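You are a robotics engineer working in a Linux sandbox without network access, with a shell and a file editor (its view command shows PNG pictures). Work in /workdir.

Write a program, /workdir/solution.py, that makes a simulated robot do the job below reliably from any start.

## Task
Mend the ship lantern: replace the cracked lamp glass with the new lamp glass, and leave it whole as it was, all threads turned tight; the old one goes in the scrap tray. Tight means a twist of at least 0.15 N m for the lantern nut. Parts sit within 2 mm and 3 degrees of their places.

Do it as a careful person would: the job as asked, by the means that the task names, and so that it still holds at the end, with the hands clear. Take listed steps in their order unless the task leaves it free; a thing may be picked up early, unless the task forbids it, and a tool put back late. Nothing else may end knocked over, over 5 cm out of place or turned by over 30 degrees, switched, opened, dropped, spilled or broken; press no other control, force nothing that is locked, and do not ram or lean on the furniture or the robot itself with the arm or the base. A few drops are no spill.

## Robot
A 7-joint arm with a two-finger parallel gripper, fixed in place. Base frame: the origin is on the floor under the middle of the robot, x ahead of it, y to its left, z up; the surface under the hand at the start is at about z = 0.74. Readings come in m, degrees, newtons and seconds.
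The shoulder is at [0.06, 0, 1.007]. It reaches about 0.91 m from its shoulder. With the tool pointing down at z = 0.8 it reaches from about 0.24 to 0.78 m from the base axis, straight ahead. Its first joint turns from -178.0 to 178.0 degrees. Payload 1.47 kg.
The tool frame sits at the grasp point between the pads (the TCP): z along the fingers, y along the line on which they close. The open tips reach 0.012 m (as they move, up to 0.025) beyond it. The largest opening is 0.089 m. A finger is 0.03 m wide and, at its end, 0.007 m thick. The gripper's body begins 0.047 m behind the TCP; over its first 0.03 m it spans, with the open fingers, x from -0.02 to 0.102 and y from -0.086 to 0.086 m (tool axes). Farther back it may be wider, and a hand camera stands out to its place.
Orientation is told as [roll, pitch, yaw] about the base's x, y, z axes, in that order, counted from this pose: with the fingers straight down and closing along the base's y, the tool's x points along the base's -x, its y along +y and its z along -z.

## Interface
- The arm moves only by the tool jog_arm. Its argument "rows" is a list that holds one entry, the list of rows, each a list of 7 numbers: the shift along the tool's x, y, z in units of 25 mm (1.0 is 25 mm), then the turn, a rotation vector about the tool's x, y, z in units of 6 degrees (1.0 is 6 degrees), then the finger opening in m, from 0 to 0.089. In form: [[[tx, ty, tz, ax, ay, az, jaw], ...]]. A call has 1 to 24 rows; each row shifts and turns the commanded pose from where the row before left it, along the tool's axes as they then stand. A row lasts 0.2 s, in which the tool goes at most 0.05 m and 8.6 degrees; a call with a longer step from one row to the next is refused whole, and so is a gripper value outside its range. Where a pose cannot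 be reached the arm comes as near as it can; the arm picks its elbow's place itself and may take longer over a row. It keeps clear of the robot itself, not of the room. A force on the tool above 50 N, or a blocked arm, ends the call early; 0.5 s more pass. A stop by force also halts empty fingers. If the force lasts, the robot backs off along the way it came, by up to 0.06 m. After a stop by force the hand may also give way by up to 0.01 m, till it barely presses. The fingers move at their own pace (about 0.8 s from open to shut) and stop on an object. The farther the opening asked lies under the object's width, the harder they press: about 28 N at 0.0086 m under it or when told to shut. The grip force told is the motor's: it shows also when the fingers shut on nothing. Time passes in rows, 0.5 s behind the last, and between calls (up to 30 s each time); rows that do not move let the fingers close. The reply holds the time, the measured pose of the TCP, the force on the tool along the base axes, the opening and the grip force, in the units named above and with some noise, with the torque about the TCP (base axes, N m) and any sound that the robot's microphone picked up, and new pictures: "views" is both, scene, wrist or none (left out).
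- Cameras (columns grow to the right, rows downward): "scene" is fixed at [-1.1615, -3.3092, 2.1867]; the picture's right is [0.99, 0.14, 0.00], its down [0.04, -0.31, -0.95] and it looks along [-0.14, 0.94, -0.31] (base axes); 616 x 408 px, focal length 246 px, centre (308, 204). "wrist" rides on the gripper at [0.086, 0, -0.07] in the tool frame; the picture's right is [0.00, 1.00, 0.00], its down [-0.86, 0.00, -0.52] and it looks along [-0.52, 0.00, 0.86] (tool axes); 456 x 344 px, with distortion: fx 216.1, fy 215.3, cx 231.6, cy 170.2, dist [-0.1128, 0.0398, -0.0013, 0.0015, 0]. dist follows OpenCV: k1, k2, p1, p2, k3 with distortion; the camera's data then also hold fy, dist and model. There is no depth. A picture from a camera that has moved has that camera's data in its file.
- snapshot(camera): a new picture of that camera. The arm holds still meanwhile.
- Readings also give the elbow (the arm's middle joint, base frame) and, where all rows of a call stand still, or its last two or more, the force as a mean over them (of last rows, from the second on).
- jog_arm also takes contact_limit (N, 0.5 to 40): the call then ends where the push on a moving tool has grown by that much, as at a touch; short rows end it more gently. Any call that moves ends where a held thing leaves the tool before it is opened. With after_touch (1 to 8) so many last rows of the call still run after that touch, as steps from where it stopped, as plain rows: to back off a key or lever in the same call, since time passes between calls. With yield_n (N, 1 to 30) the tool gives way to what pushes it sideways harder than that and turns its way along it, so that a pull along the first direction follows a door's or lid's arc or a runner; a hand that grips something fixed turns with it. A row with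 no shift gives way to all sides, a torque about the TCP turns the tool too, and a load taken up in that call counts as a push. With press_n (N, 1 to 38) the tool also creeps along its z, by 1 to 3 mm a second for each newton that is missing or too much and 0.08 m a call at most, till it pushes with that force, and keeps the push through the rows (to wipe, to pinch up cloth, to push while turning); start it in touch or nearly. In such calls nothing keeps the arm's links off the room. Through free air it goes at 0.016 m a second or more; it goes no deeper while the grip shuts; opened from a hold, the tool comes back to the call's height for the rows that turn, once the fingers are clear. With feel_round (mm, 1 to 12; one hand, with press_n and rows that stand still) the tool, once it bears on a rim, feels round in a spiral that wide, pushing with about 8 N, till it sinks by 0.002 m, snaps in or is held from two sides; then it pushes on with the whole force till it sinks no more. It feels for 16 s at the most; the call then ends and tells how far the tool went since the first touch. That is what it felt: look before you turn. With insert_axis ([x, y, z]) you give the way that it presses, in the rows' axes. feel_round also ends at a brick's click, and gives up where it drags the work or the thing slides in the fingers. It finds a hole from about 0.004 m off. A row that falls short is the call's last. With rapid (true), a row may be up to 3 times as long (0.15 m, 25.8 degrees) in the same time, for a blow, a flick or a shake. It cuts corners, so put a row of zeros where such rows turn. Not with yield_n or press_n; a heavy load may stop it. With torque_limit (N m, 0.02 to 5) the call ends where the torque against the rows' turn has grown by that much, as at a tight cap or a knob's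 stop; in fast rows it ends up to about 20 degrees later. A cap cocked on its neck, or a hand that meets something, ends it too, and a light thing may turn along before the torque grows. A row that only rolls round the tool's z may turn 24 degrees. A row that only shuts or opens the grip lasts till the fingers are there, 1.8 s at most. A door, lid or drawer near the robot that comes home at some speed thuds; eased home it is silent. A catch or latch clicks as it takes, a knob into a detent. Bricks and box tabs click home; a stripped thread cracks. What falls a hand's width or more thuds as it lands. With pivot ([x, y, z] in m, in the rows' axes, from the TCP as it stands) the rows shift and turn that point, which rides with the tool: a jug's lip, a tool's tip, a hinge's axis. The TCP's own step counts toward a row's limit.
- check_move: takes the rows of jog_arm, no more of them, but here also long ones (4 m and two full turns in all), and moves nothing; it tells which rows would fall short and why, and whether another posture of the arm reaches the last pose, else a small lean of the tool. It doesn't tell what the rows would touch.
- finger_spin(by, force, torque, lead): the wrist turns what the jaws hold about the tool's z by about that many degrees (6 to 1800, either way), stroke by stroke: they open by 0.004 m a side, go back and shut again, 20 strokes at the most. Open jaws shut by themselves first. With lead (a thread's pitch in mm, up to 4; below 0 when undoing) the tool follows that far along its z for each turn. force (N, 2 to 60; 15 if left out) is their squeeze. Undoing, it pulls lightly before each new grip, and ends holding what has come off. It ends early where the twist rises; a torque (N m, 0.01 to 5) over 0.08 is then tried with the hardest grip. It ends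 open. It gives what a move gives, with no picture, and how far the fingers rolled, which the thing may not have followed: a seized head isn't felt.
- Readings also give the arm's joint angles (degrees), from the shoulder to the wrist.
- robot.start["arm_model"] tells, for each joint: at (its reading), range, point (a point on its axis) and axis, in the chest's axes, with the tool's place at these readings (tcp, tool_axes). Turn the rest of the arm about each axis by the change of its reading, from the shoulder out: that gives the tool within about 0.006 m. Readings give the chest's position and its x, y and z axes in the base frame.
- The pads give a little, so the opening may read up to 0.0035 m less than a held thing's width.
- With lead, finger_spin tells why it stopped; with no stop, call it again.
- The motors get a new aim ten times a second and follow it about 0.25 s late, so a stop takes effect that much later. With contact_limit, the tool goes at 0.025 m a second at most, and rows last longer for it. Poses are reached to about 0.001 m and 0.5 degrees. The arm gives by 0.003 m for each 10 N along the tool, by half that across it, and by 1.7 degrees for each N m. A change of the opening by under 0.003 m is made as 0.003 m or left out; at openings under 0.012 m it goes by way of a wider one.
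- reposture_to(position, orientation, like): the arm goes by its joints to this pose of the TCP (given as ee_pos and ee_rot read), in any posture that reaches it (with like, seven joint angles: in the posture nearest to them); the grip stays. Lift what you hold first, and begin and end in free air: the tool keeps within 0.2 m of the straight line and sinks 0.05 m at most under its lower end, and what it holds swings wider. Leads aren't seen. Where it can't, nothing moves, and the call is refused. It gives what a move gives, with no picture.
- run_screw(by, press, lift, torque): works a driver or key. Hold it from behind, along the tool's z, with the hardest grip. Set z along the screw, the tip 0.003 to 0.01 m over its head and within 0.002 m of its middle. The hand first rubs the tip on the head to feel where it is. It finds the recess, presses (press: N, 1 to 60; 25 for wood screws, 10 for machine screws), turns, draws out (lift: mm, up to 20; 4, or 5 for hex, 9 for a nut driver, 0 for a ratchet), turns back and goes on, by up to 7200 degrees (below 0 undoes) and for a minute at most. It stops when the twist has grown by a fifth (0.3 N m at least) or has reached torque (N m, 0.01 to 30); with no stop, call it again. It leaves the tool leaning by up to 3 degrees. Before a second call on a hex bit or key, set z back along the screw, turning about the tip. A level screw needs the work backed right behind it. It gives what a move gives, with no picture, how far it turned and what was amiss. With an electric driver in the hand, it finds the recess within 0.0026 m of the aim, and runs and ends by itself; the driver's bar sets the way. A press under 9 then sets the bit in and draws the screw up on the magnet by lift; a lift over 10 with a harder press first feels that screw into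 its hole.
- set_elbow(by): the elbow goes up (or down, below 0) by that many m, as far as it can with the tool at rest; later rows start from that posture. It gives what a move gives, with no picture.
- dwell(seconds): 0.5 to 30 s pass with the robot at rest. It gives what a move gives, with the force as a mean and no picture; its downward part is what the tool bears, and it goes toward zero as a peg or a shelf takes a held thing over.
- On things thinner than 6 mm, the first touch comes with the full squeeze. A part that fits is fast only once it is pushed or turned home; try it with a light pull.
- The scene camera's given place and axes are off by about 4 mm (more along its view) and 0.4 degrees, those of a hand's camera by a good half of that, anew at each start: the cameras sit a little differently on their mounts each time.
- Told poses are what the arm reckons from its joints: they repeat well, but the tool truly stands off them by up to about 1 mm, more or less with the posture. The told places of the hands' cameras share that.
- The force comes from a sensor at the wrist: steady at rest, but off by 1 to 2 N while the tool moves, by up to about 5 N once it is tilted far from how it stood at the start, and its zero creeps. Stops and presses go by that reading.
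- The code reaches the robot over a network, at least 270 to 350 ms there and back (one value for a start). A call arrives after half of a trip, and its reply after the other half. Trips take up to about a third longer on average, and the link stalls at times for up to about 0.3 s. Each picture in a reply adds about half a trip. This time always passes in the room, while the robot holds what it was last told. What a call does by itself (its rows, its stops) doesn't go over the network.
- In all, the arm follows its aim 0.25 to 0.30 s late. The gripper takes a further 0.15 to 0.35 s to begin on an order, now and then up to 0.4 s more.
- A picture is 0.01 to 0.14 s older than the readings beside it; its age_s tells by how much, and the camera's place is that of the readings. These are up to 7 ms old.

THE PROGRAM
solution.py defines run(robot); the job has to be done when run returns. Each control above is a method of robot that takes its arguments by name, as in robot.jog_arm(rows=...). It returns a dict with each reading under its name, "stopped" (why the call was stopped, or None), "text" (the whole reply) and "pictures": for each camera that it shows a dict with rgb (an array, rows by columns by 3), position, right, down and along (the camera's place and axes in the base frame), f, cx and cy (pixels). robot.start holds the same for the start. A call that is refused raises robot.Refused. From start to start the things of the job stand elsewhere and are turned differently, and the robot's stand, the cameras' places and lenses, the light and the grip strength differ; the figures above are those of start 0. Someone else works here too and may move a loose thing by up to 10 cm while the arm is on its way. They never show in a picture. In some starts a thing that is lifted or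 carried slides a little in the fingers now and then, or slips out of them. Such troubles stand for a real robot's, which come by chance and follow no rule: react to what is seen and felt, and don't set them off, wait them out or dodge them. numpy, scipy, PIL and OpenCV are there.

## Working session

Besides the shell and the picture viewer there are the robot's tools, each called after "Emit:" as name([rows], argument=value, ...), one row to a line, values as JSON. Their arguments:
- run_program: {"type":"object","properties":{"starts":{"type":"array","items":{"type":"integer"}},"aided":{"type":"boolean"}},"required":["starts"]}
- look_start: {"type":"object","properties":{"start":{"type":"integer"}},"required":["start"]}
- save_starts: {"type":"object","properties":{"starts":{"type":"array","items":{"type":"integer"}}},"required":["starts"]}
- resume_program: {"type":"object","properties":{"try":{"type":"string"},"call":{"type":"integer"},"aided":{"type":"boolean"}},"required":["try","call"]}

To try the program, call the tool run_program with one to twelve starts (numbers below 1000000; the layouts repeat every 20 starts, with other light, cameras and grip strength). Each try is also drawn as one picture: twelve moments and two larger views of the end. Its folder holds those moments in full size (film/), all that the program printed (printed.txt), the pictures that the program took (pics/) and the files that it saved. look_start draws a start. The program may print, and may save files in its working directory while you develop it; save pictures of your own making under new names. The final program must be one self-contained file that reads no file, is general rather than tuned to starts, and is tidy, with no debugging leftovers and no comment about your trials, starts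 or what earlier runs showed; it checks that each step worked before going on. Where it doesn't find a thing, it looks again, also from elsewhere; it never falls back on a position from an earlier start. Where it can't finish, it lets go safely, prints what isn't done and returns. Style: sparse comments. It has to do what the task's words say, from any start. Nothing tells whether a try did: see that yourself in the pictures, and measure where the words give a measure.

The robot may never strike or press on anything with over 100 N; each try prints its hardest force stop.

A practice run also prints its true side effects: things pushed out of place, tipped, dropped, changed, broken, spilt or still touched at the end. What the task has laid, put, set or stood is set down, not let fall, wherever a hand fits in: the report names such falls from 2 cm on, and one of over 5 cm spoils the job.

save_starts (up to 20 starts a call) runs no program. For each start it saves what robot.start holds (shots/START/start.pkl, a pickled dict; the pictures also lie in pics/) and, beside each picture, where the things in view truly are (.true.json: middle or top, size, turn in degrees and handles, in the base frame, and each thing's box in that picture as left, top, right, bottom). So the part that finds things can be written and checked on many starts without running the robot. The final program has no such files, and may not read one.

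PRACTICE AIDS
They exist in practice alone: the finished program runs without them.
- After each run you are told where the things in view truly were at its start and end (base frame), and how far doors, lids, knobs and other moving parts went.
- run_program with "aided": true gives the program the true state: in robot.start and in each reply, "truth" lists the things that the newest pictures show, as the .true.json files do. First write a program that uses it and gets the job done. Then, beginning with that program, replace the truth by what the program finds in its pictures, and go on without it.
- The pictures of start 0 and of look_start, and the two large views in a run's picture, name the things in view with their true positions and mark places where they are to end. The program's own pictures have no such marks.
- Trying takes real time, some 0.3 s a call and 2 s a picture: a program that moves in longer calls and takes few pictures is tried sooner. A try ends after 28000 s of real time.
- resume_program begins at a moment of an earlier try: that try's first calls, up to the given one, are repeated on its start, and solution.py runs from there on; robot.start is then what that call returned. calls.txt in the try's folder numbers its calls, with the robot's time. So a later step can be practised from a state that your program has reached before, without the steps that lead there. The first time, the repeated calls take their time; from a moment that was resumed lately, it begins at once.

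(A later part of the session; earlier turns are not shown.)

```bash
cd /workdir && sed -n 1,420p src_task.py
```

```text
SLIDE = np.array([0.01, 0.01, 0, 0, 0, 0])
SLIDE_AND_TURN = np.array([0.01, 0.01, 0, 0, 0, 0.1])
LEAN_RANGE = (-40, 60)
STROKE = 315.0
TIGHT = 0.2


class Part:
    """A thing of the job. The fingers take it at the height grip, under its rim, with the TCP a little behind."""

    def __init__(self, name, shape, seat=None, width=0.0, opening=0.0, rim=0.0, grip=0.0, behind=0.0):
        self.name, self.shape, self.seat = name, shape, seat
        self.width, self.opening, self.rim, self.grip, self.behind = width, opening, rim, grip, behind
        self.pose = None
        self.mounted = seat is not None
        self.above_seat = 0.0
        self.astray = self.done = False

    def seated(self):
        return shifted(self.seat, UP * self.above_seat)


class Bench:
    """Knows where things are and looks for them; moves the hand between them."""

    def __init__(self, robot):
        self.hand = Hand(robot)
        picture = robot.start["pictures"]["wrist"]
        self.camera = Camera(picture, self.hand.pose)
        self.overviews = [View(self.camera, picture, self.hand.pose, self.hand.opening)]
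        self.table = 0.74
        self.lantern = Part("lantern", LANTERN)
        self.tray = Part("scrap tray", TRAY)
        self.old = Part("cracked glass", GLASS, GLASS_SEAT, 0.0555, 0.076, 0.075, 0.062, 0.009)
        self.new = Part("new glass", GLASS, GLASS_SEAT, 0.0555, 0.076, 0.075, 0.062, 0.009)
        self.new.mounted = False
        self.hood = Part("hood", HOOD, HOOD_SEAT, 0.0316, 0.052, 0.047, 0.046, 0.008)
        self.nuts = [Part("nut", NUT, seat, 0.024, 0.038, 0.014, 0.0083, 0.0207) for seat in NUT_SEATS]
        self.parts = [self.lantern, self.tray, self.old, self.new, self.hood, *self.nuts]
        self.held = self.in_hand = None

    def where(self, part):
        if part is self.held:
            return self.hand.pose @ self.in_hand
        if part.mounted:
            return None if self.lantern.pose is None else self.lantern.pose @ part.seated()
        return part.pose

    def bodies(self, *without):
        return [(p.shape, self.where(p)) for p in self.parts if p not in without and self.where(p) is not None]

    def rod_line(self):
        return heading(self.lantern.pose[:3, 0])

    def in_tray(self, point):
        return np.all(np.abs(place(inverse(self.tray.pose), point)[:2]) < TRAY_INSIDE)

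    def on_lantern(self, point):
        return np.linalg.norm((point - self.lantern.pose[:3, 3])[:2]) < LANTERN.radius

    def above_ground(self, shape, pose):
        """The gap under a body's lowest corner."""
        middle = place(pose, shape.middle)
        ground = TRAY_FLOOR if self.in_tray(middle) else BASE_TOP if self.on_lantern(middle) else 0.0
        return place(pose, shape.corners)[:, 2].min() - self.table - ground

    def look(self):
        hand = self.hand
        hand.jog(hand.jaw_rows(hand.jaw), views="wrist")
        return View(self.camera, hand.reading["pictures"]["wrist"], hand.pose, hand.opening)

    def look_round(self, point, height):
        """Two views of a place, from either side."""
        hand = self.hand
        hand.open(0.089)
        above = point * (1, 1, 0) + UP * (self.table + height)
        self.travel(downward(above, hand.bearing(above) + 180 + 100))
        first = self.look()
        hand.roll_to(100)
        return [first, self.look()]

    def survey_views(self, point):
        """Views down on the table from one place after another, starting over a point."""
        hand = self.hand
        for turn, distance in ((0, 0.56), (-22, 0.56), (22, 0.56), (0, 0.36), (-35, 0.42), (35, 0.42), (0, 0.66)):
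            bearing = hand.bearing(point) + turn
            position = hand.shoulder * (1, 1, 0) + toward(bearing) * distance + UP * (self.table + 0.33)
            tool = downward(position, bearing + 180, 27)
            hand.open(0.089)
            self.travel(tool)
            hand.straighten(tool)
            self.overviews.append(self.look())
            yield self.overviews[-1]

    def model(self, part, whole=False):
        """The shape to fit for a part, and the bodies that may hide it."""
        if part is not self.lantern:
            return part.shape, self.bodies(part)
        riders = [p for p in self.parts if p.mounted and (whole or p.shape is NUT)]
        return LANTERN.joined([(p.shape, p.seated()) for p in riders]), self.bodies(part, *riders)

    def measure(self, part, views):
        """Refine the pose of a standing part that should be where it was; returns whether it is."""
        shape, others = self.model(part)
        before = self.where(part)
        pose, share = fit(views, shape, before, SLIDE if shape in (NUT, GLASS) else SLIDE_AND_TURN, others)
        if share < 0.55 or apart(pose, before) > 0.012:
            return False
        part.pose = pose
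        return True

    def on_seat(self, part, views):
        """Whether a part is in its place on the lantern; a nut may be anywhere on its thread."""
        slack = [0.003] * 3 + [0.03 * (part.shape is not NUT)] * 2 + [0.03 * (part.shape is HOOD)]
        seat, play = self.lantern.pose @ part.seat, THREAD * (part.shape is NUT)
        pose, share = max((fit(views, part.shape, shifted(seat, UP * up), slack, self.bodies(part))
                           for up in np.arange(0, play + 0.001, 0.003)), key=lambda found: found[1])
        above = pose[2, 3] - seat[2, 3]
        if share < 0.55 or apart(pose, seat) > 0.0025 or tilt(pose) > 3 or not -0.003 < above < play + 0.003:
            return False
        part.above_seat = np.clip(above, 0, play)
        return True

    def spot(self, part, view):
        """Search one picture for a standing part; returns whether it was found."""
        shape, others = self.model(part, whole=True)
        last_yaw = 0.0 if part.pose is None else heading(part.pose[:3, 0])
        yaws = [last_yaw] if shape in (NUT, GLASS) else last_yaw + np.arange(-90, 90, 10)
        found = []
        for spot in view.blobs(shape, others, self.table):
            spot = view.match(shape, frame(spot, last_yaw), others, 30)[0][:3, 3]
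            pose, score = max((view.match(shape, frame(spot, yaw), others) for yaw in yaws), key=lambda m: m[1])
            if score > 0.4:
                pose, share = fit([view], shape, pose, SLIDE if len(yaws) == 1 else SLIDE_AND_TURN, others)
                if score + share > 1.1:
                    found.append((score + share - (0 if part.pose is None else 3 * apart(pose, part.pose)), pose))
        if found:
            part.pose = max(found, key=lambda item: item[0])[1]
        return bool(found)

    def find(self, *parts):
        missing = list(parts)
        for view in self.survey_views(self.first_guess() if parts[0].pose is None else parts[0].pose[:3, 3]):
            missing = [part for part in missing if not self.spot(part, view)]
            if not missing:
                return
        raise Trouble(f"the {missing[0].name} is not to be seen")

    def first_guess(self):
        view = self.overviews[0]
        spots = view.blobs(self.model(self.lantern, whole=True)[0], [], self.table)
        return spots[0] if spots else view.at_height(np.argwhere(view.table_top())[:, ::-1].mean(axis=0), self.table)

    def examine(self, part, views, near):
        """Find out how a part lies near a point; returns whether it is there."""
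        shape = part.shape
        fits = []
        for pose, merit in fit_any_way(views, shape, near, self.bodies(part)):
            off_balance = min(abs(tilt(pose) - tilt(rest)) for rest in shape.rests)
            fits.append((merit - min(60 * abs(self.above_ground(shape, pose)) + 0.01 * off_balance, 0.22), pose))
        merit, pose = max(fits, key=lambda found: found[0])
        if merit < 0.25:
            return False
        if shape is GLASS and tilt(pose) > 90:
            pose = pose @ END_OVER_END
        part.pose = pose
        return True

    def search(self, part):
        """Find a part that has gone astray: on its seat, on the lantern or anywhere on the table."""
        part.pose, part.mounted = self.where(part), False
        last, centre = part.pose[:3, 3], self.lantern.pose[:3, 3]
        if np.linalg.norm((last - centre)[:2]) < 0.09:
            views = self.look_round(centre, 0.175)
            self.measure(self.lantern, views)
            part.mounted = self.on_seat(part, views)
            if part.mounted or self.examine(part, views, place(self.lantern.pose @ part.seated(), part.shape.middle)):
                return
        tried = []
        for view in self.survey_views(last):
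            for spot in sorted(view.blobs(part.shape, self.bodies(part), self.table), key=lambda s: np.linalg.norm(s - last)):
                if all(np.linalg.norm(spot - other) > 0.03 for other in tried):
                    tried.append(spot)
                    height = 0.175 if np.linalg.norm(spot - centre) < 0.2 else 0.095 + part.shape.height
                    if self.examine(part, self.look_round(spot, height), spot + part.shape.middle):
                        return
        raise Trouble(f"the {part.name} is not to be seen")

    def obstacles(self, *without):
        """Rows of (x, y, radius, top) for upright cylinders around the things."""
        rows = []
        for shape, pose in self.bodies(self.held, *without):
            for solid in shape.solids:
                corners = place(pose, solid)
                centre, radius = cv2.minEnclosingCircle(np.float32(corners[:, :2] * 1000))
                rows.append([centre[0] / 1000, centre[1] / 1000, radius / 1000, corners[:, 2].max()])
        return np.array(rows).reshape(-1, 4)

    def shortfall(self, tool, obstacles, opening, beside, above):
        """How much higher the hand and its load have to be to clear the table and the obstacles."""
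        solids = [(solid, above) for solid in fingers(opening) + GRIPPER_BODY]
        if self.held:
            solids += [(place(self.in_hand, solid), self.may_slide() + 0.005) for solid in self.held.shape.solids]
        need = -np.inf
        for solid, gap in solids:
            corners = place(tool, solid)
            bottom = corners[:, 2].min() - gap
            need = max(need, self.table - bottom)
            footprint = cv2.convexHull(np.float32(corners[:, :2] * 1000))
            for x, y, radius, top in obstacles[obstacles[:, 3] - bottom > need]:
                if cv2.pointPolygonTest(footprint, (x * 1000, y * 1000), True) > -1000 * (radius + beside):
                    need = max(need, top - bottom)
        return need

    def may_slide(self):
        """How far the held part can slide down before it leaves the fingers."""
        return max(tip_length(self.held.width) - place(self.in_hand, UP * self.held.rim)[2], 0.004)

    def travel(self, *goals):
        """Go up, over and down to the last goal. A load stays as low as the things on the way allow."""
        hand = self.hand
        corners = [hand.aim, *goals]
        path = [pose for a, b in zip(corners, corners[1:]) for pose in hand.line(a, b, 0.01, 8.0)]
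        obstacles = self.obstacles()
        levels = np.array([pose[2, 3] for pose in path])
        heights = levels + [self.shortfall(pose, obstacles, hand.opening, 0.01, 0.012) for pose in path]
        if self.held:
            heights[[0, -1]] = np.maximum(heights, levels)[[0, -1]]
            index = np.arange(len(path))
            heights = (heights - 0.012 * np.maximum(np.abs(index - index[:, None]) - 1, 0)).max(axis=1)
        else:
            above_all = self.table + 0.16 + tip_length(hand.opening) if apart(path[0], path[-1]) > 0.07 else 0
            heights = np.maximum(levels, max(heights.max(), above_all))
        raised = [shifted(pose, UP * rise) for pose, rise in zip(path, heights - levels)]
        hand.move_along([hand.within_reach(pose) for pose in raised + path[-1:]], 0.018 if self.held else 0.036)


class Handling(Bench):
    """Picks parts up and puts them down."""

    def __init__(self, robot):
        super().__init__(robot)
        self.missed = []

    def tried_in_vain(self, tool):
        return any(apart(tool, other) < 0.02 and np.trace(tool[:3, :3].T @ other[:3, :3]) > 2.8 for other in self.missed)

    def effort(self, tool):
        """What a pose asks of the wrist."""
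        return 10 * tilt(tool @ FLIP) + abs(self.hand.wrist_roll(tool)) + 10 * max(20 - self.hand.wrist_bend(tool), 0)

    def easiest(self, tools, spare=0.002):
        tools = [tool for tool in tools if self.hand.can_take(tool, spare)]
        if not tools:
            raise Trouble("it is out of reach")
        return min(tools, key=self.effort)

    def grasp(self, part, poses, turns, leans):
        """The best free tool pose, if any, that takes the part at one of these turns about its axis and leans to it."""
        hand = self.hand
        options = []
        for lean in leans:
            askew = abs(lean - np.clip(lean, *LEAN_RANGE))
            for turn in turns:
                relative = downward(UP * part.grip, turn, lean) @ frame(-UP * part.behind)
                for tool in (pose @ relative for pose in poses):
                    if tilt(tool @ FLIP) < 42 and hand.can_take(shifted(tool, UP * 0.02)):
                        slope = abs(np.degrees(np.arcsin(tool[2, 1])))
                        cost = self.effort(tool) + 30 * askew + 20 * slope + 12 * abs(lean)
                        options.append((cost + 1000 * self.tried_in_vain(tool), tool))
        obstacles = self.obstacles(part)
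        for _, tool in sorted(options, key=lambda option: option[0]):
            if part.mounted:
                return tool
            need = max(self.shortfall(tool, obstacles, opening, 0.004, 0.001) for opening in (part.opening, part.width))
            if need < max(tip_length(part.width) - part.behind - 0.005, 0.005):
                return shifted(tool, UP * max(need, 0))
        return None

    def usual_grasp(self, part, leans=(0, 10, 20, 30)):
        turns = (90, -90) if part.shape is HOOD else (0, 180) if part.mounted else range(0, 360, 15)
        return self.grasp(part, [self.where(part)], turns, leans)

    def take(self, part, tool, hover):
        """Go down round a part, grip it and lift it a little."""
        hand = self.hand
        hand.move(hand.within_reach(shifted(tool, UP * hover)))
        self.missed.append(tool)
        if hand.feel_down(tool, 0, 3, 0.005) > 0.002:
            raise Trouble(f"the fingers did not get round the {part.name}")
        hand.grip(part.width)
        self.missed.pop()
        self.now_held(part, self.where(part))
        hand.rise(0.022 if part.shape is HOOD else 0.016, 0.004)

    def now_held(self, part, pose):
        tool = self.hand.pose
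        if part.shape is not HOOD:
            pose = pose @ frame(yaw=yaw_of(inverse(pose) @ tool))
        self.held, self.in_hand = part, inverse(tool) @ pose
        part.mounted = False

    def let_go(self):
        part = self.held
        part.pose = self.where(part)
        self.held = None
        self.hand.open(part.opening)

    def pick_up(self, part, **limits):
        """Take a part that stands loose; it is looked at again just before the fingers go down."""
        hand = self.hand
        hand.open(part.opening)
        hover = 0.03 if part.shape is NUT else 0.04
        for _ in range(4):
            pose, tool = self.where(part), self.usual_grasp(part, **limits)
            if tool is None:
                raise Trouble(f"the fingers cannot get at the {part.name}")
            self.travel(shifted(tool, UP * hover))
            view = self.look()
            if self.measure(self.lantern if part.mounted else part, [view]):
                self.take(part, shifted(tool, self.where(part)[:3, 3] - pose[:3, 3]), hover - 0.008)
                self.check_grip(self.look())
                return
            if part.mounted or not self.spot(part, view):
                break
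        raise Trouble(f"the {part.name} is not where it was")

    def check_grip(self, view):
        """Measure how the held part sits in the fingers."""
        part = self.held
        if part.shape is HOOD:
            slide, swing = np.array([0.001, 0.005, 0.005, 0, 0, 0.05]), np.array([0.003, 0, 0, 0.1, 0.05, 0])
        else:
            slide, swing = np.array([0.005, 0.001, 0.005, 0, 0, 0]), np.array([0, 0, 0, 0, 0.1, 0])
        before, others = view.tool @ self.in_hand, self.bodies(part)
        pose, share = fit([view], part.shape, before, slide + swing, others)
        if share < 0.85:
            swings = [view.tool @ frame(pitch=angle) @ inverse(view.tool) for angle in (0, -4, 4, -9, 9)]
            fits = [fit([view], part.shape, swung @ shifted(before, -UP * drop), slide + swing, others, (8, 5, 3, 2, 2))
                    for drop in np.arange(-0.005, self.may_slide(), 0.005) for swung in swings]
            pose, share = max(fits + [(pose, share + 0.05)], key=lambda found: found[1])
        if share < 0.6:
            raise Trouble(f"the {part.name} does not sit well in the fingers")
        if tilt(inverse(before) @ pose) < (1.5 if part.shape is HOOD else 2):
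            pose[:3, :3] = before[:3, :3]
            pose, _ = fit([view], part.shape, pose, slide, others, (3, 2, 2))
        self.in_hand = inverse(view.tool) @ pose

    def tool_for(self, pose):
        return pose @ inverse(self.in_hand)

    def resting_tool(self, spot):
        """The tool's pose when the held part rests on a spot, as upright as the hand can bring it."""
        hand, shape, up = self.hand, self.held.shape, self.in_hand[:3, 2]
        lean = np.clip(np.degrees(np.arctan2(up[0], -up[2])), *LEAN_RANGE)
        corners = np.concatenate([place(self.in_hand, shape.corners), *fingers(self.held.width), *GRIPPER_BODY])
        tools = []
        for turn in (0, -90, 90):
            tool = downward((0, 0, 0), hand.bearing(spot) + 180 + turn, lean)
            middle = place(tool @ self.in_hand, shape.middle)
            tools.append(shifted(tool, spot - (middle[0], middle[1], place(tool, corners)[:, 2].min())))
        roll = hand.wrist_roll(hand.aim)
        return min([tool for tool in tools if hand.can_take(tool)] or tools[:1],
                   key=lambda tool: self.effort(tool) + 0.3 * abs(hand.wrist_roll(tool) - roll))

    def doorway(self, part):
        """A point beside the lantern by which a part comes and goes; the glass passes between the rods."""
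        lantern = self.lantern.pose
        if part.shape is not GLASS:
            return place(lantern, part.seat[:3, 3] * (1.7, 0, 0))
        return lantern[:3, 3] + lantern[:3, 1] * 0.125 * np.sign(lantern[:3, 1] @ (self.hand.shoulder - lantern[:3, 3]))

    def by_doorway(self, tool):
        """The waypoint for a tool pose whose load is over the lantern."""
        middle = place(tool @ self.in_hand, self.held.shape.middle)
        if not self.on_lantern(middle):
            return []
        return [self.hand.within_reach(shifted(tool, (self.doorway(self.held) - middle) * (1, 1, 0)))]

    def free_spot(self, part):
        """A clear place on the table for the held part, off the ways along which others will be carried."""
        hand = self.hand
        others = [p for p in self.parts[1:] if p is not part and not p.mounted]
        ways = [(self.doorway(self.old), p.pose[:3, 3], GLASS.radius) if p is self.tray
                else (self.doorway(p), p.pose[:3, 3], p.shape.radius) for p in others]
        options = []
        for distance in np.arange(0.18, 0.38, 0.02):
            for angle in range(0, 360, 6):
                spot = self.lantern.pose[:3, 3] + toward(angle) * distance
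                reach = np.linalg.norm((spot - hand.shoulder)[:2])
                room = min(np.linalg.norm((pose[:3, 3] - spot)[:2]) - shape.radius - shape.height / 2
                           for shape, pose in self.bodies(part))
                if 0.38 < reach < 0.66 and room > part.shape.radius + 0.04:
                    gaps = [off_line(spot, a, b) - radius - part.shape.radius for a, b, radius in ways]
                    gaps += [off_line(p.pose[:3, 3], self.doorway(part), spot) - p.shape.radius - part.shape.radius
                             for p in others]
                    crowding = np.maximum(0.05 - np.array(gaps), 0).sum()
                    options.append((np.linalg.norm((spot - self.doorway(part))[:2]) + 0.3 * reach + 4 * crowding, spot))
        obstacles = self.obstacles()
        for _, spot in sorted(options, key=lambda option: option[0]):
            tool = self.resting_tool(spot)
            ring = spot + np.array([toward(a) * r for a in range(0, 360, 30) for r in (0.02, 0.08)])
            on_table = np.max([sample(v.maps["table"] * v.clear, v.project(ring)) for v in self.overviews], axis=0)
            if (on_table.min() > 0.5 and hand.can_take(shifted(tool, UP * 0.05), 0.02) and not self.tried_in_vain(tool)
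                    and self.shortfall(tool, obstacles, part.opening, 0.015, 0) < self.may_slide() + 0.025):
                return spot
        raise Trouble(f"there is no room for the {part.name}")

    def carry_over(self, spot):
        self.travel(*self.by_doorway(self.hand.aim), shifted(self.resting_tool(spot), UP * (self.may_slide() + 0.006)))

    def set_down(self, spot):
        """Lower the held part by feel onto a spot below it and let it go."""
        hand, part = self.hand, self.held
        left = hand.feel_down(self.resting_tool(spot), 0.03)
        if not -0.028 < left < self.may_slide() + 0.003:
            raise Trouble(f"the {part.name} did not come to rest")
        self.let_go()
        part.pose = frame(part.pose[:3, 3] * (1, 1, 0) + UP * spot[2], heading(part.pose[:3, 0]))
```

```bash
cd /workdir && sed -n 420,800p src_task.py
```

```text
        part.pose = frame(part.pose[:3, 3] * (1, 1, 0) + UP * spot[2], heading(part.pose[:3, 0]))
        hand.rise(0.035)

    def park(self, part):
        spot = self.free_spot(part)
        self.missed.append(self.resting_tool(spot))
        self.carry_over(spot)
        self.set_down(spot)
        self.missed.pop()

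    def retrieve(self, part):
        """Find a part that has gone astray and, unless it stands well, stand it up on a free spot."""
        self.search(part)
        if part is self.old and not part.mounted:
            part.done = self.in_tray(place(part.pose, GLASS.middle)) and self.above_ground(GLASS, part.pose) < 0.005
        if part.mounted or (part is self.old and part.done) or self.stands_well(part):
            part.astray = False
            return
        poses = [part.pose, part.pose @ END_OVER_END] if part.shape is GLASS else [part.pose]
        poses = [pose @ frame(yaw=heading(pose[2, :3])) for pose in poses]
        tool = self.grasp(part, poses, range(0, 360, 15), range(-100, 181, 10))
        if tool is None:
            raise Trouble(f"the fingers cannot get at the {part.name}")
        part.pose = min(poses, key=lambda pose: np.linalg.norm(place(pose, UP * part.grip) - tool[:3, 3]))
        self.hand.open(part.opening)
        hover = place(part.pose, part.shape.corners)[:, 2].max() + 0.04 - tool[2, 3]
        self.travel(shifted(tool, UP * hover))
        self.take(part, tool, hover)
        self.park(part)

    def stands_well(self, part):
        gap = self.above_ground(part.shape, part.pose)
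        if tilt(part.pose) > 8 or abs(gap) > 0.002 or self.on_lantern(part.pose[:3, 3]):
            return False
        level = frame(part.pose[:3, 3], heading(part.pose[:3, 0]))
        part.pose = shifted(level, -UP * self.above_ground(part.shape, level))
        return self.usual_grasp(part) is not None


class Repair(Handling):
    """The steps of the job."""

    def __init__(self, robot):
        super().__init__(robot)
        self.stuck_at = None

    def survey(self, lantern):
        self.hand.unwind()
        self.find(lantern, self.tray, self.new)
        self.nuts.sort(key=lambda nut: np.linalg.norm(self.where(nut)[:3, 3] - self.hand.shoulder))
        self.calibrate()
        lantern.done = True

    def calibrate(self):
        """Find the camera's error from views all round the near nut, and the table's height by touch."""
        hand, nut = self.hand, self.nuts[0]
        above = self.where(nut)[:3, 3] + UP * 0.075
        self.travel(downward(above, hand.bearing(above) + 180 + 135))
        views = []
        for roll in (-135, -45, 45, 135):
            hand.roll_to(roll)
            views.append(self.look())
        shape, others = self.model(self.lantern, whole=True)
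        camera_slack = [0.003, 0.003, 0.005] + [0.005] * 3
        fits = []
        for error in (0, -0.006, 0.006):
            self.camera.error = np.array([0, 0, error, 0, 0, 0])
            fits.append((*fit(views, shape, self.lantern.pose, SLIDE_AND_TURN + (0, 0, 0.002, 0, 0, 0), others,
                              (10, 6, 4, 3, 2, 2), camera_slack), self.camera.error))
        pose, share, self.camera.error = max(fits, key=lambda found: found[1])
        if share < 0.55:
            raise Trouble("the lantern could not be measured")
        self.lantern.pose = pose
        left = self.touch(self.where(nut)[:3, 3] + UP * NUT.height)
        if abs(left) > 0.008:
            raise Trouble("the nut was not felt")
        self.table = pose[2, 3] + left
        self.lantern.pose, _ = fit(views, shape, shifted(pose, UP * left), SLIDE_AND_TURN, others,
                                   camera_slack=camera_slack)
        for part in (self.tray, self.new):
            part.pose[2, 3] = self.table
            self.spot(part, self.overviews[-1])

    def touch(self, point):
        """Feel for a point from above with shut fingers; returns how much higher it is than thought."""
        hand = self.hand
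        hand.open(0.0)
        tool = downward(point + UP * tip_length(0.0), yaw_of(hand.aim))
        hand.move(hand.within_reach(shifted(tool, UP * 0.011)))
        left = hand.feel_down(tool, 0.009)
        hand.rise(0.03)
        return left

    def sight_lantern(self, both_sides=False):
        """Measure the lantern with an empty hand from close above, searching for it if it was moved."""
        hand = self.hand
        for _ in range(3):
            above = self.lantern.pose[:3, 3] + UP * 0.175
            hand.open(0.089)
            self.travel(self.easiest([hand.within_reach(downward(above, self.rod_line() + turn)) for turn in (90, -90)], 0))
            views = [self.look()]
            if self.measure(self.lantern, views):
                if both_sides:
                    hand.roll_to(np.clip(wrapped(hand.wrist_roll(hand.aim) + 180), -150, 150))
                    views.append(self.look())
                    self.measure(self.lantern, views)
                return views
            self.find(self.lantern)
        raise Trouble("the lantern could not be measured")

    def on_nut(self, nut, yaw):
        return downward(self.where(nut)[:3, 3] + UP * 0.0305, yaw)

    def straddle(self, nut, roll):
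        hand = self.hand
        self.sight_lantern()
        hand.open(nut.opening)
        tool = self.on_nut(nut, hand.bearing(self.where(nut)[:3, 3]) + 180 - roll)
        if not hand.can_take(tool, 0.001):
            raise Trouble("the nut is out of reach")
        self.travel(shifted(tool, UP * 0.022))
        if not self.measure(self.lantern, [self.look()]):
            raise Trouble("the lantern is not where it was")
        tool = self.on_nut(nut, yaw_of(tool))
        hand.move(hand.within_reach(shifted(tool, UP * 0.016)))
        if hand.feel_down(tool, 0, 4, 0.004) > 0.002:
            raise Trouble("the fingers did not get round the nut")

    def stroke(self, nut, angle, squeeze):
        """Grip the nut and turn it, clockwise from above for a positive angle."""
        hand = self.hand
        hand.jog(hand.jaw_rows(nut.width - squeeze) + hand.roll_rows(angle, PITCH * angle / 360))
        if abs(hand.opening - nut.width) > 0.003:
            raise Trouble("the nut is not between the fingers")
        nut.above_seat = np.clip(nut.above_seat - PITCH * angle / 360, 0, THREAD)

    def swing_back(self, angle):
        self.hand.jog(self.hand.jaw_rows(0.035) + self.hand.roll_rows(angle))

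    def unscrew(self, nut):
        hand = self.hand
        self.straddle(nut, STROKE / 2)
        empty = hand.rest()
        for count in range(14):
            nearly_off = nut.above_seat + PITCH * STROKE / 360 >= THREAD
            self.stroke(nut, -STROKE, 0.011 if count == 0 or nearly_off else 0.006)
            if nearly_off:
                hand.rise(0.003, 0.0015)
                if (empty - hand.rest())[2] < 2.0:
                    hand.holds = nut.width
                    self.now_held(nut, shifted(self.where(nut), UP * 0.003))
                    return
                hand.rise(-0.003 - PITCH * STROKE / 360)
            self.swing_back(STROKE)
        raise Trouble("the nut does not come off")

    def put_aside(self, part):
        self.park(part)
        if not self.measure(part, [self.look()]):
            raise Trouble(f"the {part.name} is not where it was put")

    def remove_nut(self, nut):
        self.unscrew(nut)
        self.hand.rise(0.013, 0.004)
        self.check_grip(self.look())
        self.put_aside(nut)

    def remove_hood(self, hood):
        self.sight_lantern(both_sides=True)
        self.pick_up(hood, leans=(0,))
        self.put_aside(hood)

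    def tray_spot(self):
        centre = self.tray.pose[:3, 3]
        return centre - toward(self.hand.bearing(centre)) * 0.01 + UP * TRAY_FLOOR

    def scrap(self, glass):
        hand = self.hand
        self.find(self.tray)
        above = self.tray_spot() + UP * (glass.grip + 0.04)
        leans = [lean for lean in range(0, 41, 5)
                 if hand.can_take(downward(above, hand.bearing(above) + 180, lean) @ frame(-UP * glass.behind), 0.01)]
        if not leans:
            raise Trouble("the tray is out of reach")
        if glass.mounted:
            self.sight_lantern()
        self.pick_up(glass, leans=leans[:3])
        self.carry_over(self.tray_spot())
        pose, contrast = self.look().match(TRAY, self.tray.pose, self.bodies(self.tray))
        if contrast < 0.6 or apart(pose, self.tray.pose) > 0.008:
            raise Trouble("the tray is not where it was")
        self.set_down(self.tray_spot())
        if not (self.measure(glass, [self.look()]) and self.in_tray(glass.pose[:3, 3])):
            raise Trouble("the cracked glass is not in the tray")
        glass.done = True

    def insert(self, hover, entry):
        """Carry the held part to the lantern and lower it onto its seat, which it enters at a height of entry."""
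        hand, part = self.hand, self.held
        turns = np.array([-60, 60]) + (0 if part.seat[0, 3] > 0 else 180) if part.shape is NUT else (0, 180)
        seat = inverse(self.lantern.pose) @ self.easiest(
            [self.tool_for(self.lantern.pose @ part.seated() @ frame(yaw=turn)) for turn in turns]) @ self.in_hand
        above = shifted(self.tool_for(self.lantern.pose @ seat), UP * hover)
        self.travel(*self.by_doorway(above), above)
        self.check_lantern_and_grip()
        grid = np.array([(x, y, 0) for x in range(-10, 11) for y in range(-10, 11)]) * 0.0003
        near = np.exp(-0.5 * (np.linalg.norm(grid - grid[:, None], axis=2) / 0.0007) ** 2)
        chance = np.exp(-0.5 * (np.linalg.norm(grid, axis=1) / 0.0009) ** 2)
        for count in range(1, 7 if part.shape is HOOD else 13):
            nominal = self.tool_for(self.lantern.pose @ seat)
            tool = shifted(nominal, grid[np.argmax(near @ chance)])
            if not hand.can_take(shifted(tool, UP * entry), 0):
                raise Trouble("the lantern is out of reach")
            hand.move(hand.within_reach(shifted(tool, UP * (hand.aim[2, 3] - tool[2, 3]))))
            hand.move(shifted(tool, UP * (entry + 0.003)), 0.008)
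            left = hand.feel_down(tool, 0.002, 3.0)
            if 0.002 < left < entry:
                left = hand.feel_down(tool, 0.001, 8.0)
            if left < 0.4 * entry:
                self.let_go()
                part.mounted = True
                return
            missed = (hand.pose[:3, 3] - nominal[:3, 3]) * (1, 1, 0)
            chance *= 1 - 0.9 * near[np.linalg.norm(grid - missed, axis=1).argmin()]
            hand.rise(entry + 0.005 - min(left, entry), 0.004)
            if count % (2 if part.shape is HOOD else 3) == 0:
                hand.move(hand.within_reach(shifted(tool, UP * hover)), 0.008)
                self.check_lantern_and_grip()
        raise Trouble(f"the {part.name} does not go into its place")

    def check_lantern_and_grip(self):
        view = self.look()
        self.check_grip(view)
        if not self.measure(self.lantern, [view]):
            raise Trouble("the lantern is not where it was")

    def fit_glass(self, glass):
        if not glass.mounted:
            self.sight_lantern(both_sides=True)
            self.pick_up(glass)
            self.insert(0.036, 0.006)
            self.hand.rise(0.05)
        if not self.on_seat(glass, self.sight_lantern(both_sides=True)):
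            raise Trouble("the new glass is not on its seat")
        glass.done = True

    def fit_hood(self, hood):
        if not hood.mounted:
            self.pick_up(hood)
            self.insert(0.039, 0.019)
            self.hand.rise(0.035)
        if abs(self.touch(self.where(hood)[:3, 3] + UP * HOOD.height)) > 0.002:
            self.new.done = False
            self.pick_up(hood, leans=(0,))
            raise Trouble("the hood is not down on its seat")
        hood.done = True

    def fit_nut(self, nut):
        hand = self.hand
        if nut.mounted:
            self.straddle(nut, -STROKE / 2)
        else:
            self.sight_lantern(both_sides=True)
            self.pick_up(nut)
            self.insert(0.028, 0.008)
            hand.move(self.on_nut(nut, yaw_of(hand.aim)), 0.004)
            hand.roll_to(-STROKE / 2)
        while nut.above_seat > PITCH:
            self.stroke(nut, STROKE, 0.006)
            self.swing_back(-STROKE)
        nut.above_seat = 0.0
        self.tighten(nut)
        hand.rise(0.03)
        nut.done = True

    def tighten(self, nut):
        hand = self.hand
        for _ in range(8):
            hand.move(self.on_nut(nut, yaw_of(hand.aim)))
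            hand.roll_to(-STROKE / 2)
            zero = hand.twist
            hand.jog(hand.jaw_rows(0.0))
            while hand.wrist_roll(hand.aim) < STROKE / 2 - 50:
                angle = min(200, STROKE / 2 - 40 - hand.wrist_roll(hand.aim))
                if not hand.jog(hand.roll_rows(angle, 0, 9), torque_limit=0.1):
                    continue
                hand.aim = hand.pose
                twists = []
                for count in range(10):
                    hand.jog(hand.roll_rows(3, 0, 1.5))
                    twists.append(hand.twist - zero)
                    if twists[-1] > 0.27 or (count >= 3 and max(twists) < 0.07):
                        break
                if max(twists) > TIGHT:
                    hand.open(nut.opening)
                    return
            hand.open(nut.opening)
        raise Trouble("the nut did not get tight")

    def inspect(self):
        views = self.sight_lantern(both_sides=True)
        for part in (self.hood, *self.nuts):
            if not self.on_seat(part, views) or part.above_seat > 0.002:
                print(f"not confirmed: that the {part.name} sits in its place")
        next(self.survey_views(self.lantern.pose[:3, 3]))

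    def get_clear(self, part):
        hand = self.hand
        if not self.held:
            hand.open(min(max(hand.opening + 0.014, part.opening), 0.089))
        hand.rise(0.02 if self.held else 0.04)
        self.stuck_at = None

    def next_step(self):
        """The step that is due, with the part that it is about."""
        if self.stuck_at:
            return self.get_clear, self.stuck_at
        if self.held:
            return self.park, self.held
        if not self.lantern.done:
            return self.survey, self.lantern
        steps = [(self.retrieve, part) for part in self.parts if part.astray]
        if not self.old.done:
            steps += [(self.remove_nut, nut) for nut in self.nuts if nut.mounted]
            steps += [(self.remove_hood, self.hood)] * self.hood.mounted + [(self.scrap, self.old)]
        fittings = [(self.fit_glass, self.new), (self.fit_hood, self.hood)] + [(self.fit_nut, nut) for nut in self.nuts]
        steps += [(step, part) for step, part in fittings if not part.done]
        return steps[0] if steps else None

    def note(self, part, trouble):
        """After a trouble the hand gets clear, and the part is looked for before the job goes on."""
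        if self.held and isinstance(trouble, Slipped):
            self.held.pose, self.held = self.where(self.held), None
        self.stuck_at, part.astray = part, part is not self.lantern

    def work(self):
        troubles = []
        for _ in range(60):
            due = self.next_step()
            if not due:
                return self.inspect()
            step, part = due
            try:
                step(part)
            except Trouble as trouble:
                self.note(part, trouble)
                troubles.append(str(trouble))
                if troubles.count(str(trouble)) > (8 if isinstance(trouble, Slipped) else 3):
                    raise
                print(f"{trouble}; trying again")
        raise Trouble("too much went wrong")

    def give_up(self):
        """Put down what is held and take the hand away."""
        hand = self.hand
        with suppress(Trouble):
            if self.held:
                self.park(self.held)
        with suppress(Trouble):
            if self.held and hand.holds:
                hand.feel_down(shifted(hand.aim, UP * (self.table - hand.aim[2, 3])), 0)
        with suppress(Trouble):
            hand.open(min(hand.opening + 0.014, 0.089))
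            hand.rise(0.06)

    def left_undone(self):
        tasks = [(self.old, "the cracked glass is not in the tray"), (self.new, "the new glass is not fitted"),
                 (self.hood, "the hood is not refitted"), *((nut, "a nut is not tightened") for nut in self.nuts)]
        return [text for part, text in tasks if not part.done]


def run(robot):
    repair = Repair(robot)
    try:
        repair.work()
    except Trouble as trouble:
        repair.give_up()
        print(f"stopped because {trouble}. Not done: {'; '.join(repair.left_undone()) or 'the last check'}")
```

```bash
cd /workdir && cat src_dev.py sc_drop.py lg.py ov.py t_e.py; ls runs
```

```text
# ---------------- development wrapper ----------------
import pickle, sys, traceback
LOG = []
def _caller():
    names = []; f = sys._getframe(2)
    while f:
        n = f.f_code.co_name
        if n not in ('jog', 'follow', '<genexpr>', '<listcomp>', 'attempt', 'run', 'call', 'wrapped_method', 'look', '<module>', 'fit', 'move_along', 'work', '_work', '_examine', '_touch', '_check_grip', 'move') and f.f_globals is globals(): names.append(n)
        f = f.f_back
    return '<'.join(names[:3])
def _p(T): return '(%.4f %.4f %.4f y%.1f t%.1f)' % (*T[:3, 3], heading(T[:3, 0]), tilt(T))
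class Spy:
    def __init__(s, robot):
        s.robot = robot; s.start = robot.start; s.Refused = robot.Refused; s.n = 0; s.last = robot.start; s.seen = {}
        LOG.append(dict(tag='start', pics={'wrist': robot.start['pictures']['wrist']}, w=robot.start['grip_width'], pos=robot.start['ee_pos'], rot=robot.start['ee_rot'], truth=robot.start.get('truth')))
        s.truth(robot.start)
    def truth(s, r):
        out = []
        for t in r.get('truth') or []:
            c = t.get('centre') or t.get('top'); key = (t['name'], tuple(c), t['yaw'] if 'nut' not in t['name'] else 0, t.get('tilt'))
            if key not in s.seen: s.seen[key] = 1; out.append('%s%s y%d t%s' % (t['name'].replace('lantern ', '').replace(' lamp glass', ''), c, t['yaw'], t.get('tilt')))
        if out: print('     TRUE', '; '.join(out))
    def __getattr__(s, name):
        def call(**k):
            dropped = name == 'jog_arm' and _maybe_drop(s, k)
            r = getattr(s.robot, name)(**k); s.n += 1; who = _caller()
            if dropped and not r['stopped']: r['stopped'] = 'emulated drop'
            if 'left the tool' in (r['stopped'] or '') and not dropped: print('REAL SLIP', JOB[0].held and JOB[0].held.name, 'call', s.n)
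            if k.get('views') == 'wrist':
                s.last = r
                LOG.append(dict(tag=who, n=s.n, pics=r['pictures'], w=r['grip_width'], pos=r['ee_pos'], rot=r['ee_rot'], truth=r.get('truth')))
                print('%d PIC %d %s %s w%.4f F%s %s' % (s.n, len(LOG) - 1, who, r['ee_pos'], r['grip_width'], r['force'], r['stopped'] or '')); s.truth(r)
            else:
                s.last = r; j = r['joint angles']
                extra = [l for l in r['text'].split('\n') if l.split(':')[0] not in ('time','ee_pos','ee_rot','force','mean force','moment','grip_width','finger_force','joint angles','elbow','chest position','chest axes') and not l.startswith(('joints allow', 'stopped in row'))]
                st = r['stopped'] or ''
                if 'as much as was asked' in st: st = 'TOUCH'
                if 'torque grew' in st: st = 'TORQUE'
                print('%d %.0fs %s %s %s F%s Mz%.2f w%.4f/%.0f J%s %s %s' % (s.n, r['time'], who, r['ee_pos'], r['ee_rot'], r['force'], r['moment'][2], r['grip_width'], r['finger_force'], [round(a) for a in j], st, extra or ''))
            return r
        return call
_fit = fit
def fit(views, shape, pose, *a, **k):
    p, share = _fit(views, shape, pose, *a, **k)
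    d = (p[:3, 3] - pose[:3, 3]) * 1000
    if a[2:] in (((8, 5, 3, 2, 2),), ((8, 6, 4, 3, 2, 2),)): return p, share
    print('     fit %s n%d r%.0f %s d(%.1f %.1f %.1f) share %.2f' % (_caller(), len(views), shape.radius * 1000, _p(p), *d, share), np.round(np.r_[views[0].camera.error[:3] * 1000, np.degrees(views[0].camera.error[3:])], 2) if k.get('camera_slack') else '')
    if LOG: LOG[-1].setdefault('fits', []).append((shape.solids, p, views[0].camera.error.copy()))
    return p, share
UNDO = False
_grip = Repair.check_grip
def _check_grip(self, view):
    before = self.in_hand; _grip(self, view); d = inverse(before) @ self.in_hand
    print('     inhand', np.round(self.in_hand[:3, 3] * 1000, 1), 'tilt %.1f' % tilt(self.in_hand @ FLIP))
    if np.linalg.norm(d[:3, 3]) > 0.0025 or tilt(d) > 2: print('SLID', self.held.name, 'call', self.hand.robot.n, np.round(d[:3, 3] * 1000, 1), round(tilt(d), 1))
Repair.check_grip = _check_grip

JOB = []; DROPS = []
DROP_RATE, MAX_DROPS = 0.0, 4
RNG = np.random.default_rng()
def _maybe_drop(spy, k):
    job = JOB[0]; rows = k['rows'][0]
    if not (job.held and job.hand.holds) or len(k) > 2 or len(rows) < 4 or len(DROPS) >= MAX_DROPS or job.held.astray: return False
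    hits = np.flatnonzero(RNG.random(len(rows)) < DROP_RATE)
    if not len(hits): return False
    n = min(hits[0], 18); rows = [list(r) for r in (rows + [[0] * 6 + rows[-1][6:]] * 6)[:n + 6]]
    for r in rows[n:n + 3]: r[6] = job.held.width + 0.006
    rows[-1][:6] = [0] * 6
    k['rows'] = [rows]; DROPS.append(1); print('DROP', job.held.name, 'call', spy.n + 1)
    return True
_ex = Bench.examine
def _examine(self, part, views, near):
    ok = _ex(self, part, views, near); key = part.name.split()[0]
    if ok: LOG[-1].setdefault('fits', []).append((part.shape.solids, part.pose, self.camera.error.copy())); LOG[-2].setdefault('fits', []).append(LOG[-1]['fits'][-1])
    LOG[-1]['examine'] = dict(name=part.name, near=near, error=self.camera.error.copy(), table=self.table, state=[(p.pose, p.mounted, p.above_seat) for p in self.parts], me=self.parts.index(part))
    mid = place(part.pose, part.shape.middle) if ok else near
    true = [t for l in LOG[-2:] for t in l.get('truth') or [] if key in t['name']]
    t = min(true, key=lambda t: np.linalg.norm(np.array(t['centre']) - mid), default=None)
    print('EXAM pic', len(LOG) - 1, part.name, (np.round(mid, 3), round(tilt(part.pose))) if ok else 'no', 'true', t and (t['centre'], t.get('tilt')))
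    return ok
Bench.examine = _examine
_tc = Repair.touch
def _touch(self, point):
    left = _tc(self, point); print('     touch %.1f' % (left * 1000)); return left
Repair.touch = _touch
_wk = Repair.work
def _work(self):
    JOB.append(self)
    if SCENARIO: return SCENARIO(self)
    _wk(self)
    print('JOB DONE at', self.hand.reading['time'])
Repair.work = _work
SCENARIO = None
_run = run
def run(robot):
    out = sys.stdout; sys.stdout = open('log.txt', 'w')
    try:
        _run(Spy(robot))
    except Exception:
        traceback.print_exc(file=sys.stdout)
    finally:
        sys.stdout.close(); sys.stdout = out
        pickle.dump(LOG, open('log.pkl', 'wb'))
        for l in open('log.txt'):
            if l.strip() and not l[0].isdigit() and not l.startswith('     '): print(l.rstrip()[:150])
DROP_RATE = 0.012
import sys,re
# lg.py RUN from to [nostroke]
import os
f=f'runs/{sys.argv[1]}/log.txt'
t=open(f if os.path.exists(f) else f'runs/{sys.argv[1]}/printed.txt').read().split('\n'); a,b=int(sys.argv[2]),int(sys.argv[3]); n=0
for l in t:
    m=re.match(r'(\d+) ',l)
    if m: n=int(m.group(1))
    if a<=n<=b and l.strip():
        if len(sys.argv)>4 and re.search(sys.argv[4],l): continue
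        l=re.sub(r' Mz\S+','',l).replace(', ',' ').replace('move<','').replace('check_lantern_and_grip','clg').replace('0.0000','0').replace('     ',' ')
        print(l.strip()[:170])
# ov.py RUN idx,idx ncols [box]  : undistorted picture with the fitted outlines
import pickle,sys
from lib import *
def load(run):
    L=pickle.load(open(f'runs/{run}/log.pkl','rb'))
    T=frame(L[0]['pos']); T[:3,:3]=Rotation.from_euler('xyz',L[0]['rot'],degrees=True).as_matrix(); T=T@FLIP
    cam=Camera(L[0]['pics']['wrist'],T); L[0]['tool']=T
    for l in L[1:]:
        if 'pos' in l:
            T=frame(l['pos']); T[:3,:3]=Rotation.from_euler('xyz',l['rot'],degrees=True).as_matrix(); l['tool']=T@FLIP
        else:
            p=l['pics']['wrist']; E=frame(p['position']-np.array([0.821,1.385,-0.836])/1000)
            E[:3,:3]=Rotation.from_rotvec([0.0716,-0.0456,-0.0901],degrees=True).as_matrix()@Rotation.from_matrix(np.c_[p['right'],p['down'],p['along']]).as_matrix()
            M=frame([.08564,0,-.07036]); M[:3,:3]=Rotation.from_matrix([[0,-.85601,-.51696],[1,0,0],[0,-.51696,.85601]]).as_matrix()
            l['tool']=E@inverse(M)
    return L,cam
def view(L,cam,i): return View(cam,L[i]['pics']['wrist'],L[i]['tool'],L[i]['w'])
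def draw(v,items,box,s,label=''):
    im=cv2.resize(np.clip(v.rgb-6,0,255).astype(np.uint8)[box[1]:box[3],box[0]:box[2],::-1],None,fx=s,fy=s,interpolation=cv2.INTER_CUBIC)
    for solids,p,col in items:
        for so in solids:
            px=(v.project(place(p,so))-box[:2]+0.5)*s-0.5
            cv2.polylines(im,[cv2.convexHull(np.int32(px*8))],True,col,1,cv2.LINE_AA,3)
    cv2.putText(im,label,(5,20),0,0.6,(0,255,255),2)
    return im
def grid(ims,nc):
    while len(ims)%nc: ims.append(ims[0]*0)
    cv2.imwrite('my/a.png',np.vstack([np.hstack(ims[i:i+nc]) for i in range(0,len(ims),nc)]))
if __name__=='__main__':
    L,cam=load(sys.argv[1]); nc=int(sys.argv[3]); box=np.array([int(x) for x in sys.argv[4].split(',')] if len(sys.argv)>4 else [110,60,410,340])
    ims=[]
    for i in map(int,sys.argv[2].split(',')):
        v=view(L,cam,i); fits=L[i].get('fits',[])
        if fits: cam.error=fits[-1][2]
        ims.append(draw(v,[(f[0],f[1],(255,255,0)) for f in fits]+[(fingers(L[i]['w'])[::3],v.tool,(255,0,255))],box,1500/nc/(box[2]-box[0]),'%d %s'%(i,L[i]['tag'])))
    grid(ims,nc)
# replay examine records: t_e.py RUN...
import sys,pickle,numpy as np
from lib import *
class R:
    def __init__(s,st): s.start=st
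st0=pickle.load(open('shots/0/start.pkl','rb'))
def tool(l):
    p=frame(l['pos']); p[:3,:3]=Rotation.from_euler('xyz',l['rot'],degrees=True).as_matrix(); return p@FLIP
def load(run):
    L=pickle.load(open(f'runs/{run}/log.pkl','rb'))
    st=dict(st0); st.update(pictures=L[0]['pics'],ee_pos=L[0]['pos'],ee_rot=L[0]['rot'],grip_width=L[0]['w'])
    return L,Repair(R(st))
def restore(job,e):
    job.camera.error=e['error'].copy(); job.table=e['table']
    for p,(pose,m,a) in zip(job.parts,e['state']): p.pose,p.mounted,p.above_seat=pose,m,a
if __name__=='__main__':
  for run in sys.argv[1:]:
    L,job=load(run)
    for i,l in enumerate(L):
        if 'examine' not in l: continue
        e=l['examine']; restore(job,e); part=job.parts[e['me']]
        views=[View(job.camera,k['pics']['wrist'],tool(k),k['w']) for k in L[i-1:i+1]]
        true=[t for k in L[i-1:i+1] for t in k.get('truth') or [] if part.name.split()[0] in t['name']]
        t=min(true,key=lambda t:np.linalg.norm(np.array(t['centre'])-e['near']),default=None)
        fits=sorted(fit_any_way(views,part.shape,e['near'],job.bodies(part)),key=lambda f:-f[1])
        seen=[];out=[]
        for pose,m in fits:
            k=round(tilt(pose)/6)
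            if k in seen: continue
            seen.append(k); out.append('t%d g%.1f m%.2f'%(tilt(pose),1000*job.above_ground(part.shape,pose),m))
        ok=job.examine(part,views,e['near'])
        print(run,i,part.name,'true',t and (t['centre'],t.get('tilt')),'->',ok and (np.round(place(part.pose,part.shape.middle),3),round(tilt(part.pose))),'|','; '.join(out[:5]))
002_start0
003_start0
004_start0
005_start0
006_start0
007_start0
008_start0
009_start0
010_start0
011_start0
012_start0
013_start0
014_start1
014_start2
014_start3
014_start4
015_start1
015_start10
015_start11
015_start12
015_start13
015_start14
015_start3
015_start5
015_start6
015_start7
015_start8
015_start9
016_start15
016_start16
016_start17
016_start18
016_start19
016_start20
016_start22
016_start24
016_start27
016_start31
016_start34
016_start6
017_start0
017_start1
017_start18
017_start2
017_start3
017_start4
017_start5
017_start9
018_start0
018_start11
018_start12
018_start13
018_start14
018_start17
018_start18
018_start24
018_start3
018_start6
018_start7
018_start9
019_start10
019_start15
019_start18
019_start2
019_start3
019_start4
019_start5
019_start9
020_start18
020_start2
020_start3
020_start4
020_start5
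020_start9
021_start0
021_start1
021_start10
021_start15
021_start16
021_start17
021_start19
021_start2
021_start24
021_start5
021_start8
021_start9
```

```bash
cd /workdir && cat runs/021_start2/printed.txt | tail -30; cat runs/021_start9/printed.txt | tail -20; python3 ov.py 021_start2 76,77 2 30,30,486,374; cp my/a.png my/b.png; python3 ov.py 021_start9 16,17 2 30,30,486,374; python3 -c "
import cv2,numpy as np
cv2.imwrite('my/a.png',np.vstack([cv2.imread('my/b.png'),cv2.imread('my/a.png')]))"
```

```text
DROP cracked glass call 109
emulated drop; trying again
EXAM pic 25 cracked glass (array([ 0.132, -0.517,  0.778]), 0) true ([0.133, -0.516, 0.777], 0)
SLID cracked glass call 134 [-2.2 -0.4 10.9] 4.4
DROP hood call 176
it slipped out of the fingers; trying again
EXAM pic 42 hood (array([ 0.232, -0.384,  0.767]), 0) true ([0.232, -0.383, 0.767], 0)
DROP nut call 217
it slipped out of the fingers; trying again
EXAM pic 51 nut (array([ 0.365, -0.331,  0.749]), 177) true ([0.365, -0.33, 0.747], 0)
EXAM pic 54 nut (array([ 0.39 , -0.372,  0.751]), 90) true ([0.392, -0.369, 0.752], 90)
EXAM pic 57 nut (array([ 0.393, -0.368,  0.747]), 177) true ([0.393, -0.368, 0.747], 180)
EXAM pic 60 nut (array([ 0.487, -0.385,  0.752]), 90) true ([0.487, -0.385, 0.752], 90)
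EXAM pic 63 nut (array([ 0.487, -0.381,  0.747]), 2) true ([0.487, -0.38, 0.747], 0)
DROP nut call 361
it slipped out of the fingers; trying again
EXAM pic 74 nut no true ([0.449, -0.503, 0.851], 0)
EXAM pic 77 nut (array([ 0.323, -0.583,  0.747]), 2) true ([0.324, -0.583, 0.747], 0)
the fingers cannot get at the nut; trying again
EXAM pic 80 nut (array([ 0.323, -0.583,  0.747]), 2) true ([0.324, -0.583, 0.747], 0)
the fingers cannot get at the nut; trying again
EXAM pic 83 nut (array([ 0.323, -0.583,  0.747]), 1) true ([0.324, -0.583, 0.747], 0)
the fingers cannot get at the nut; trying again
EXAM pic 86 nut (array([ 0.324, -0.583,  0.748]), 1) true ([0.324, -0.583, 0.747], 0)
stopped because the fingers cannot get at the nut. Not done: a nut is not tightened
DROP nut call 43
it slipped out of the fingers; trying again
EXAM pic 11 nut (array([ 0.269, -0.561,  0.747]), 2) true ([0.269, -0.56, 0.747], 0)
DROP nut call 78
it slipped out of the fingers; trying again
EXAM pic 17 nut (array([ 0.511, -0.535,  0.748]), 1) true ([0.512, -0.534, 0.747], 0)
the fingers cannot get at the nut; trying again
EXAM pic 20 nut (array([ 0.511, -0.534,  0.747]), 1) true ([0.512, -0.534, 0.747], 0)
the fingers cannot get at the nut; trying again
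EXAM pic 24 nut (array([ 0.512, -0.534,  0.747]), 1) true ([0.512, -0.534, 0.747], 0)
the fingers cannot get at the nut; trying again
EXAM pic 27 nut (array([ 0.512, -0.535,  0.747]), 1) true ([0.512, -0.534, 0.747], 0)
stopped because the fingers cannot get at the nut. Not done: the cracked glass is not in the tray; the new glass is not fitted; the hood is not refitt
```

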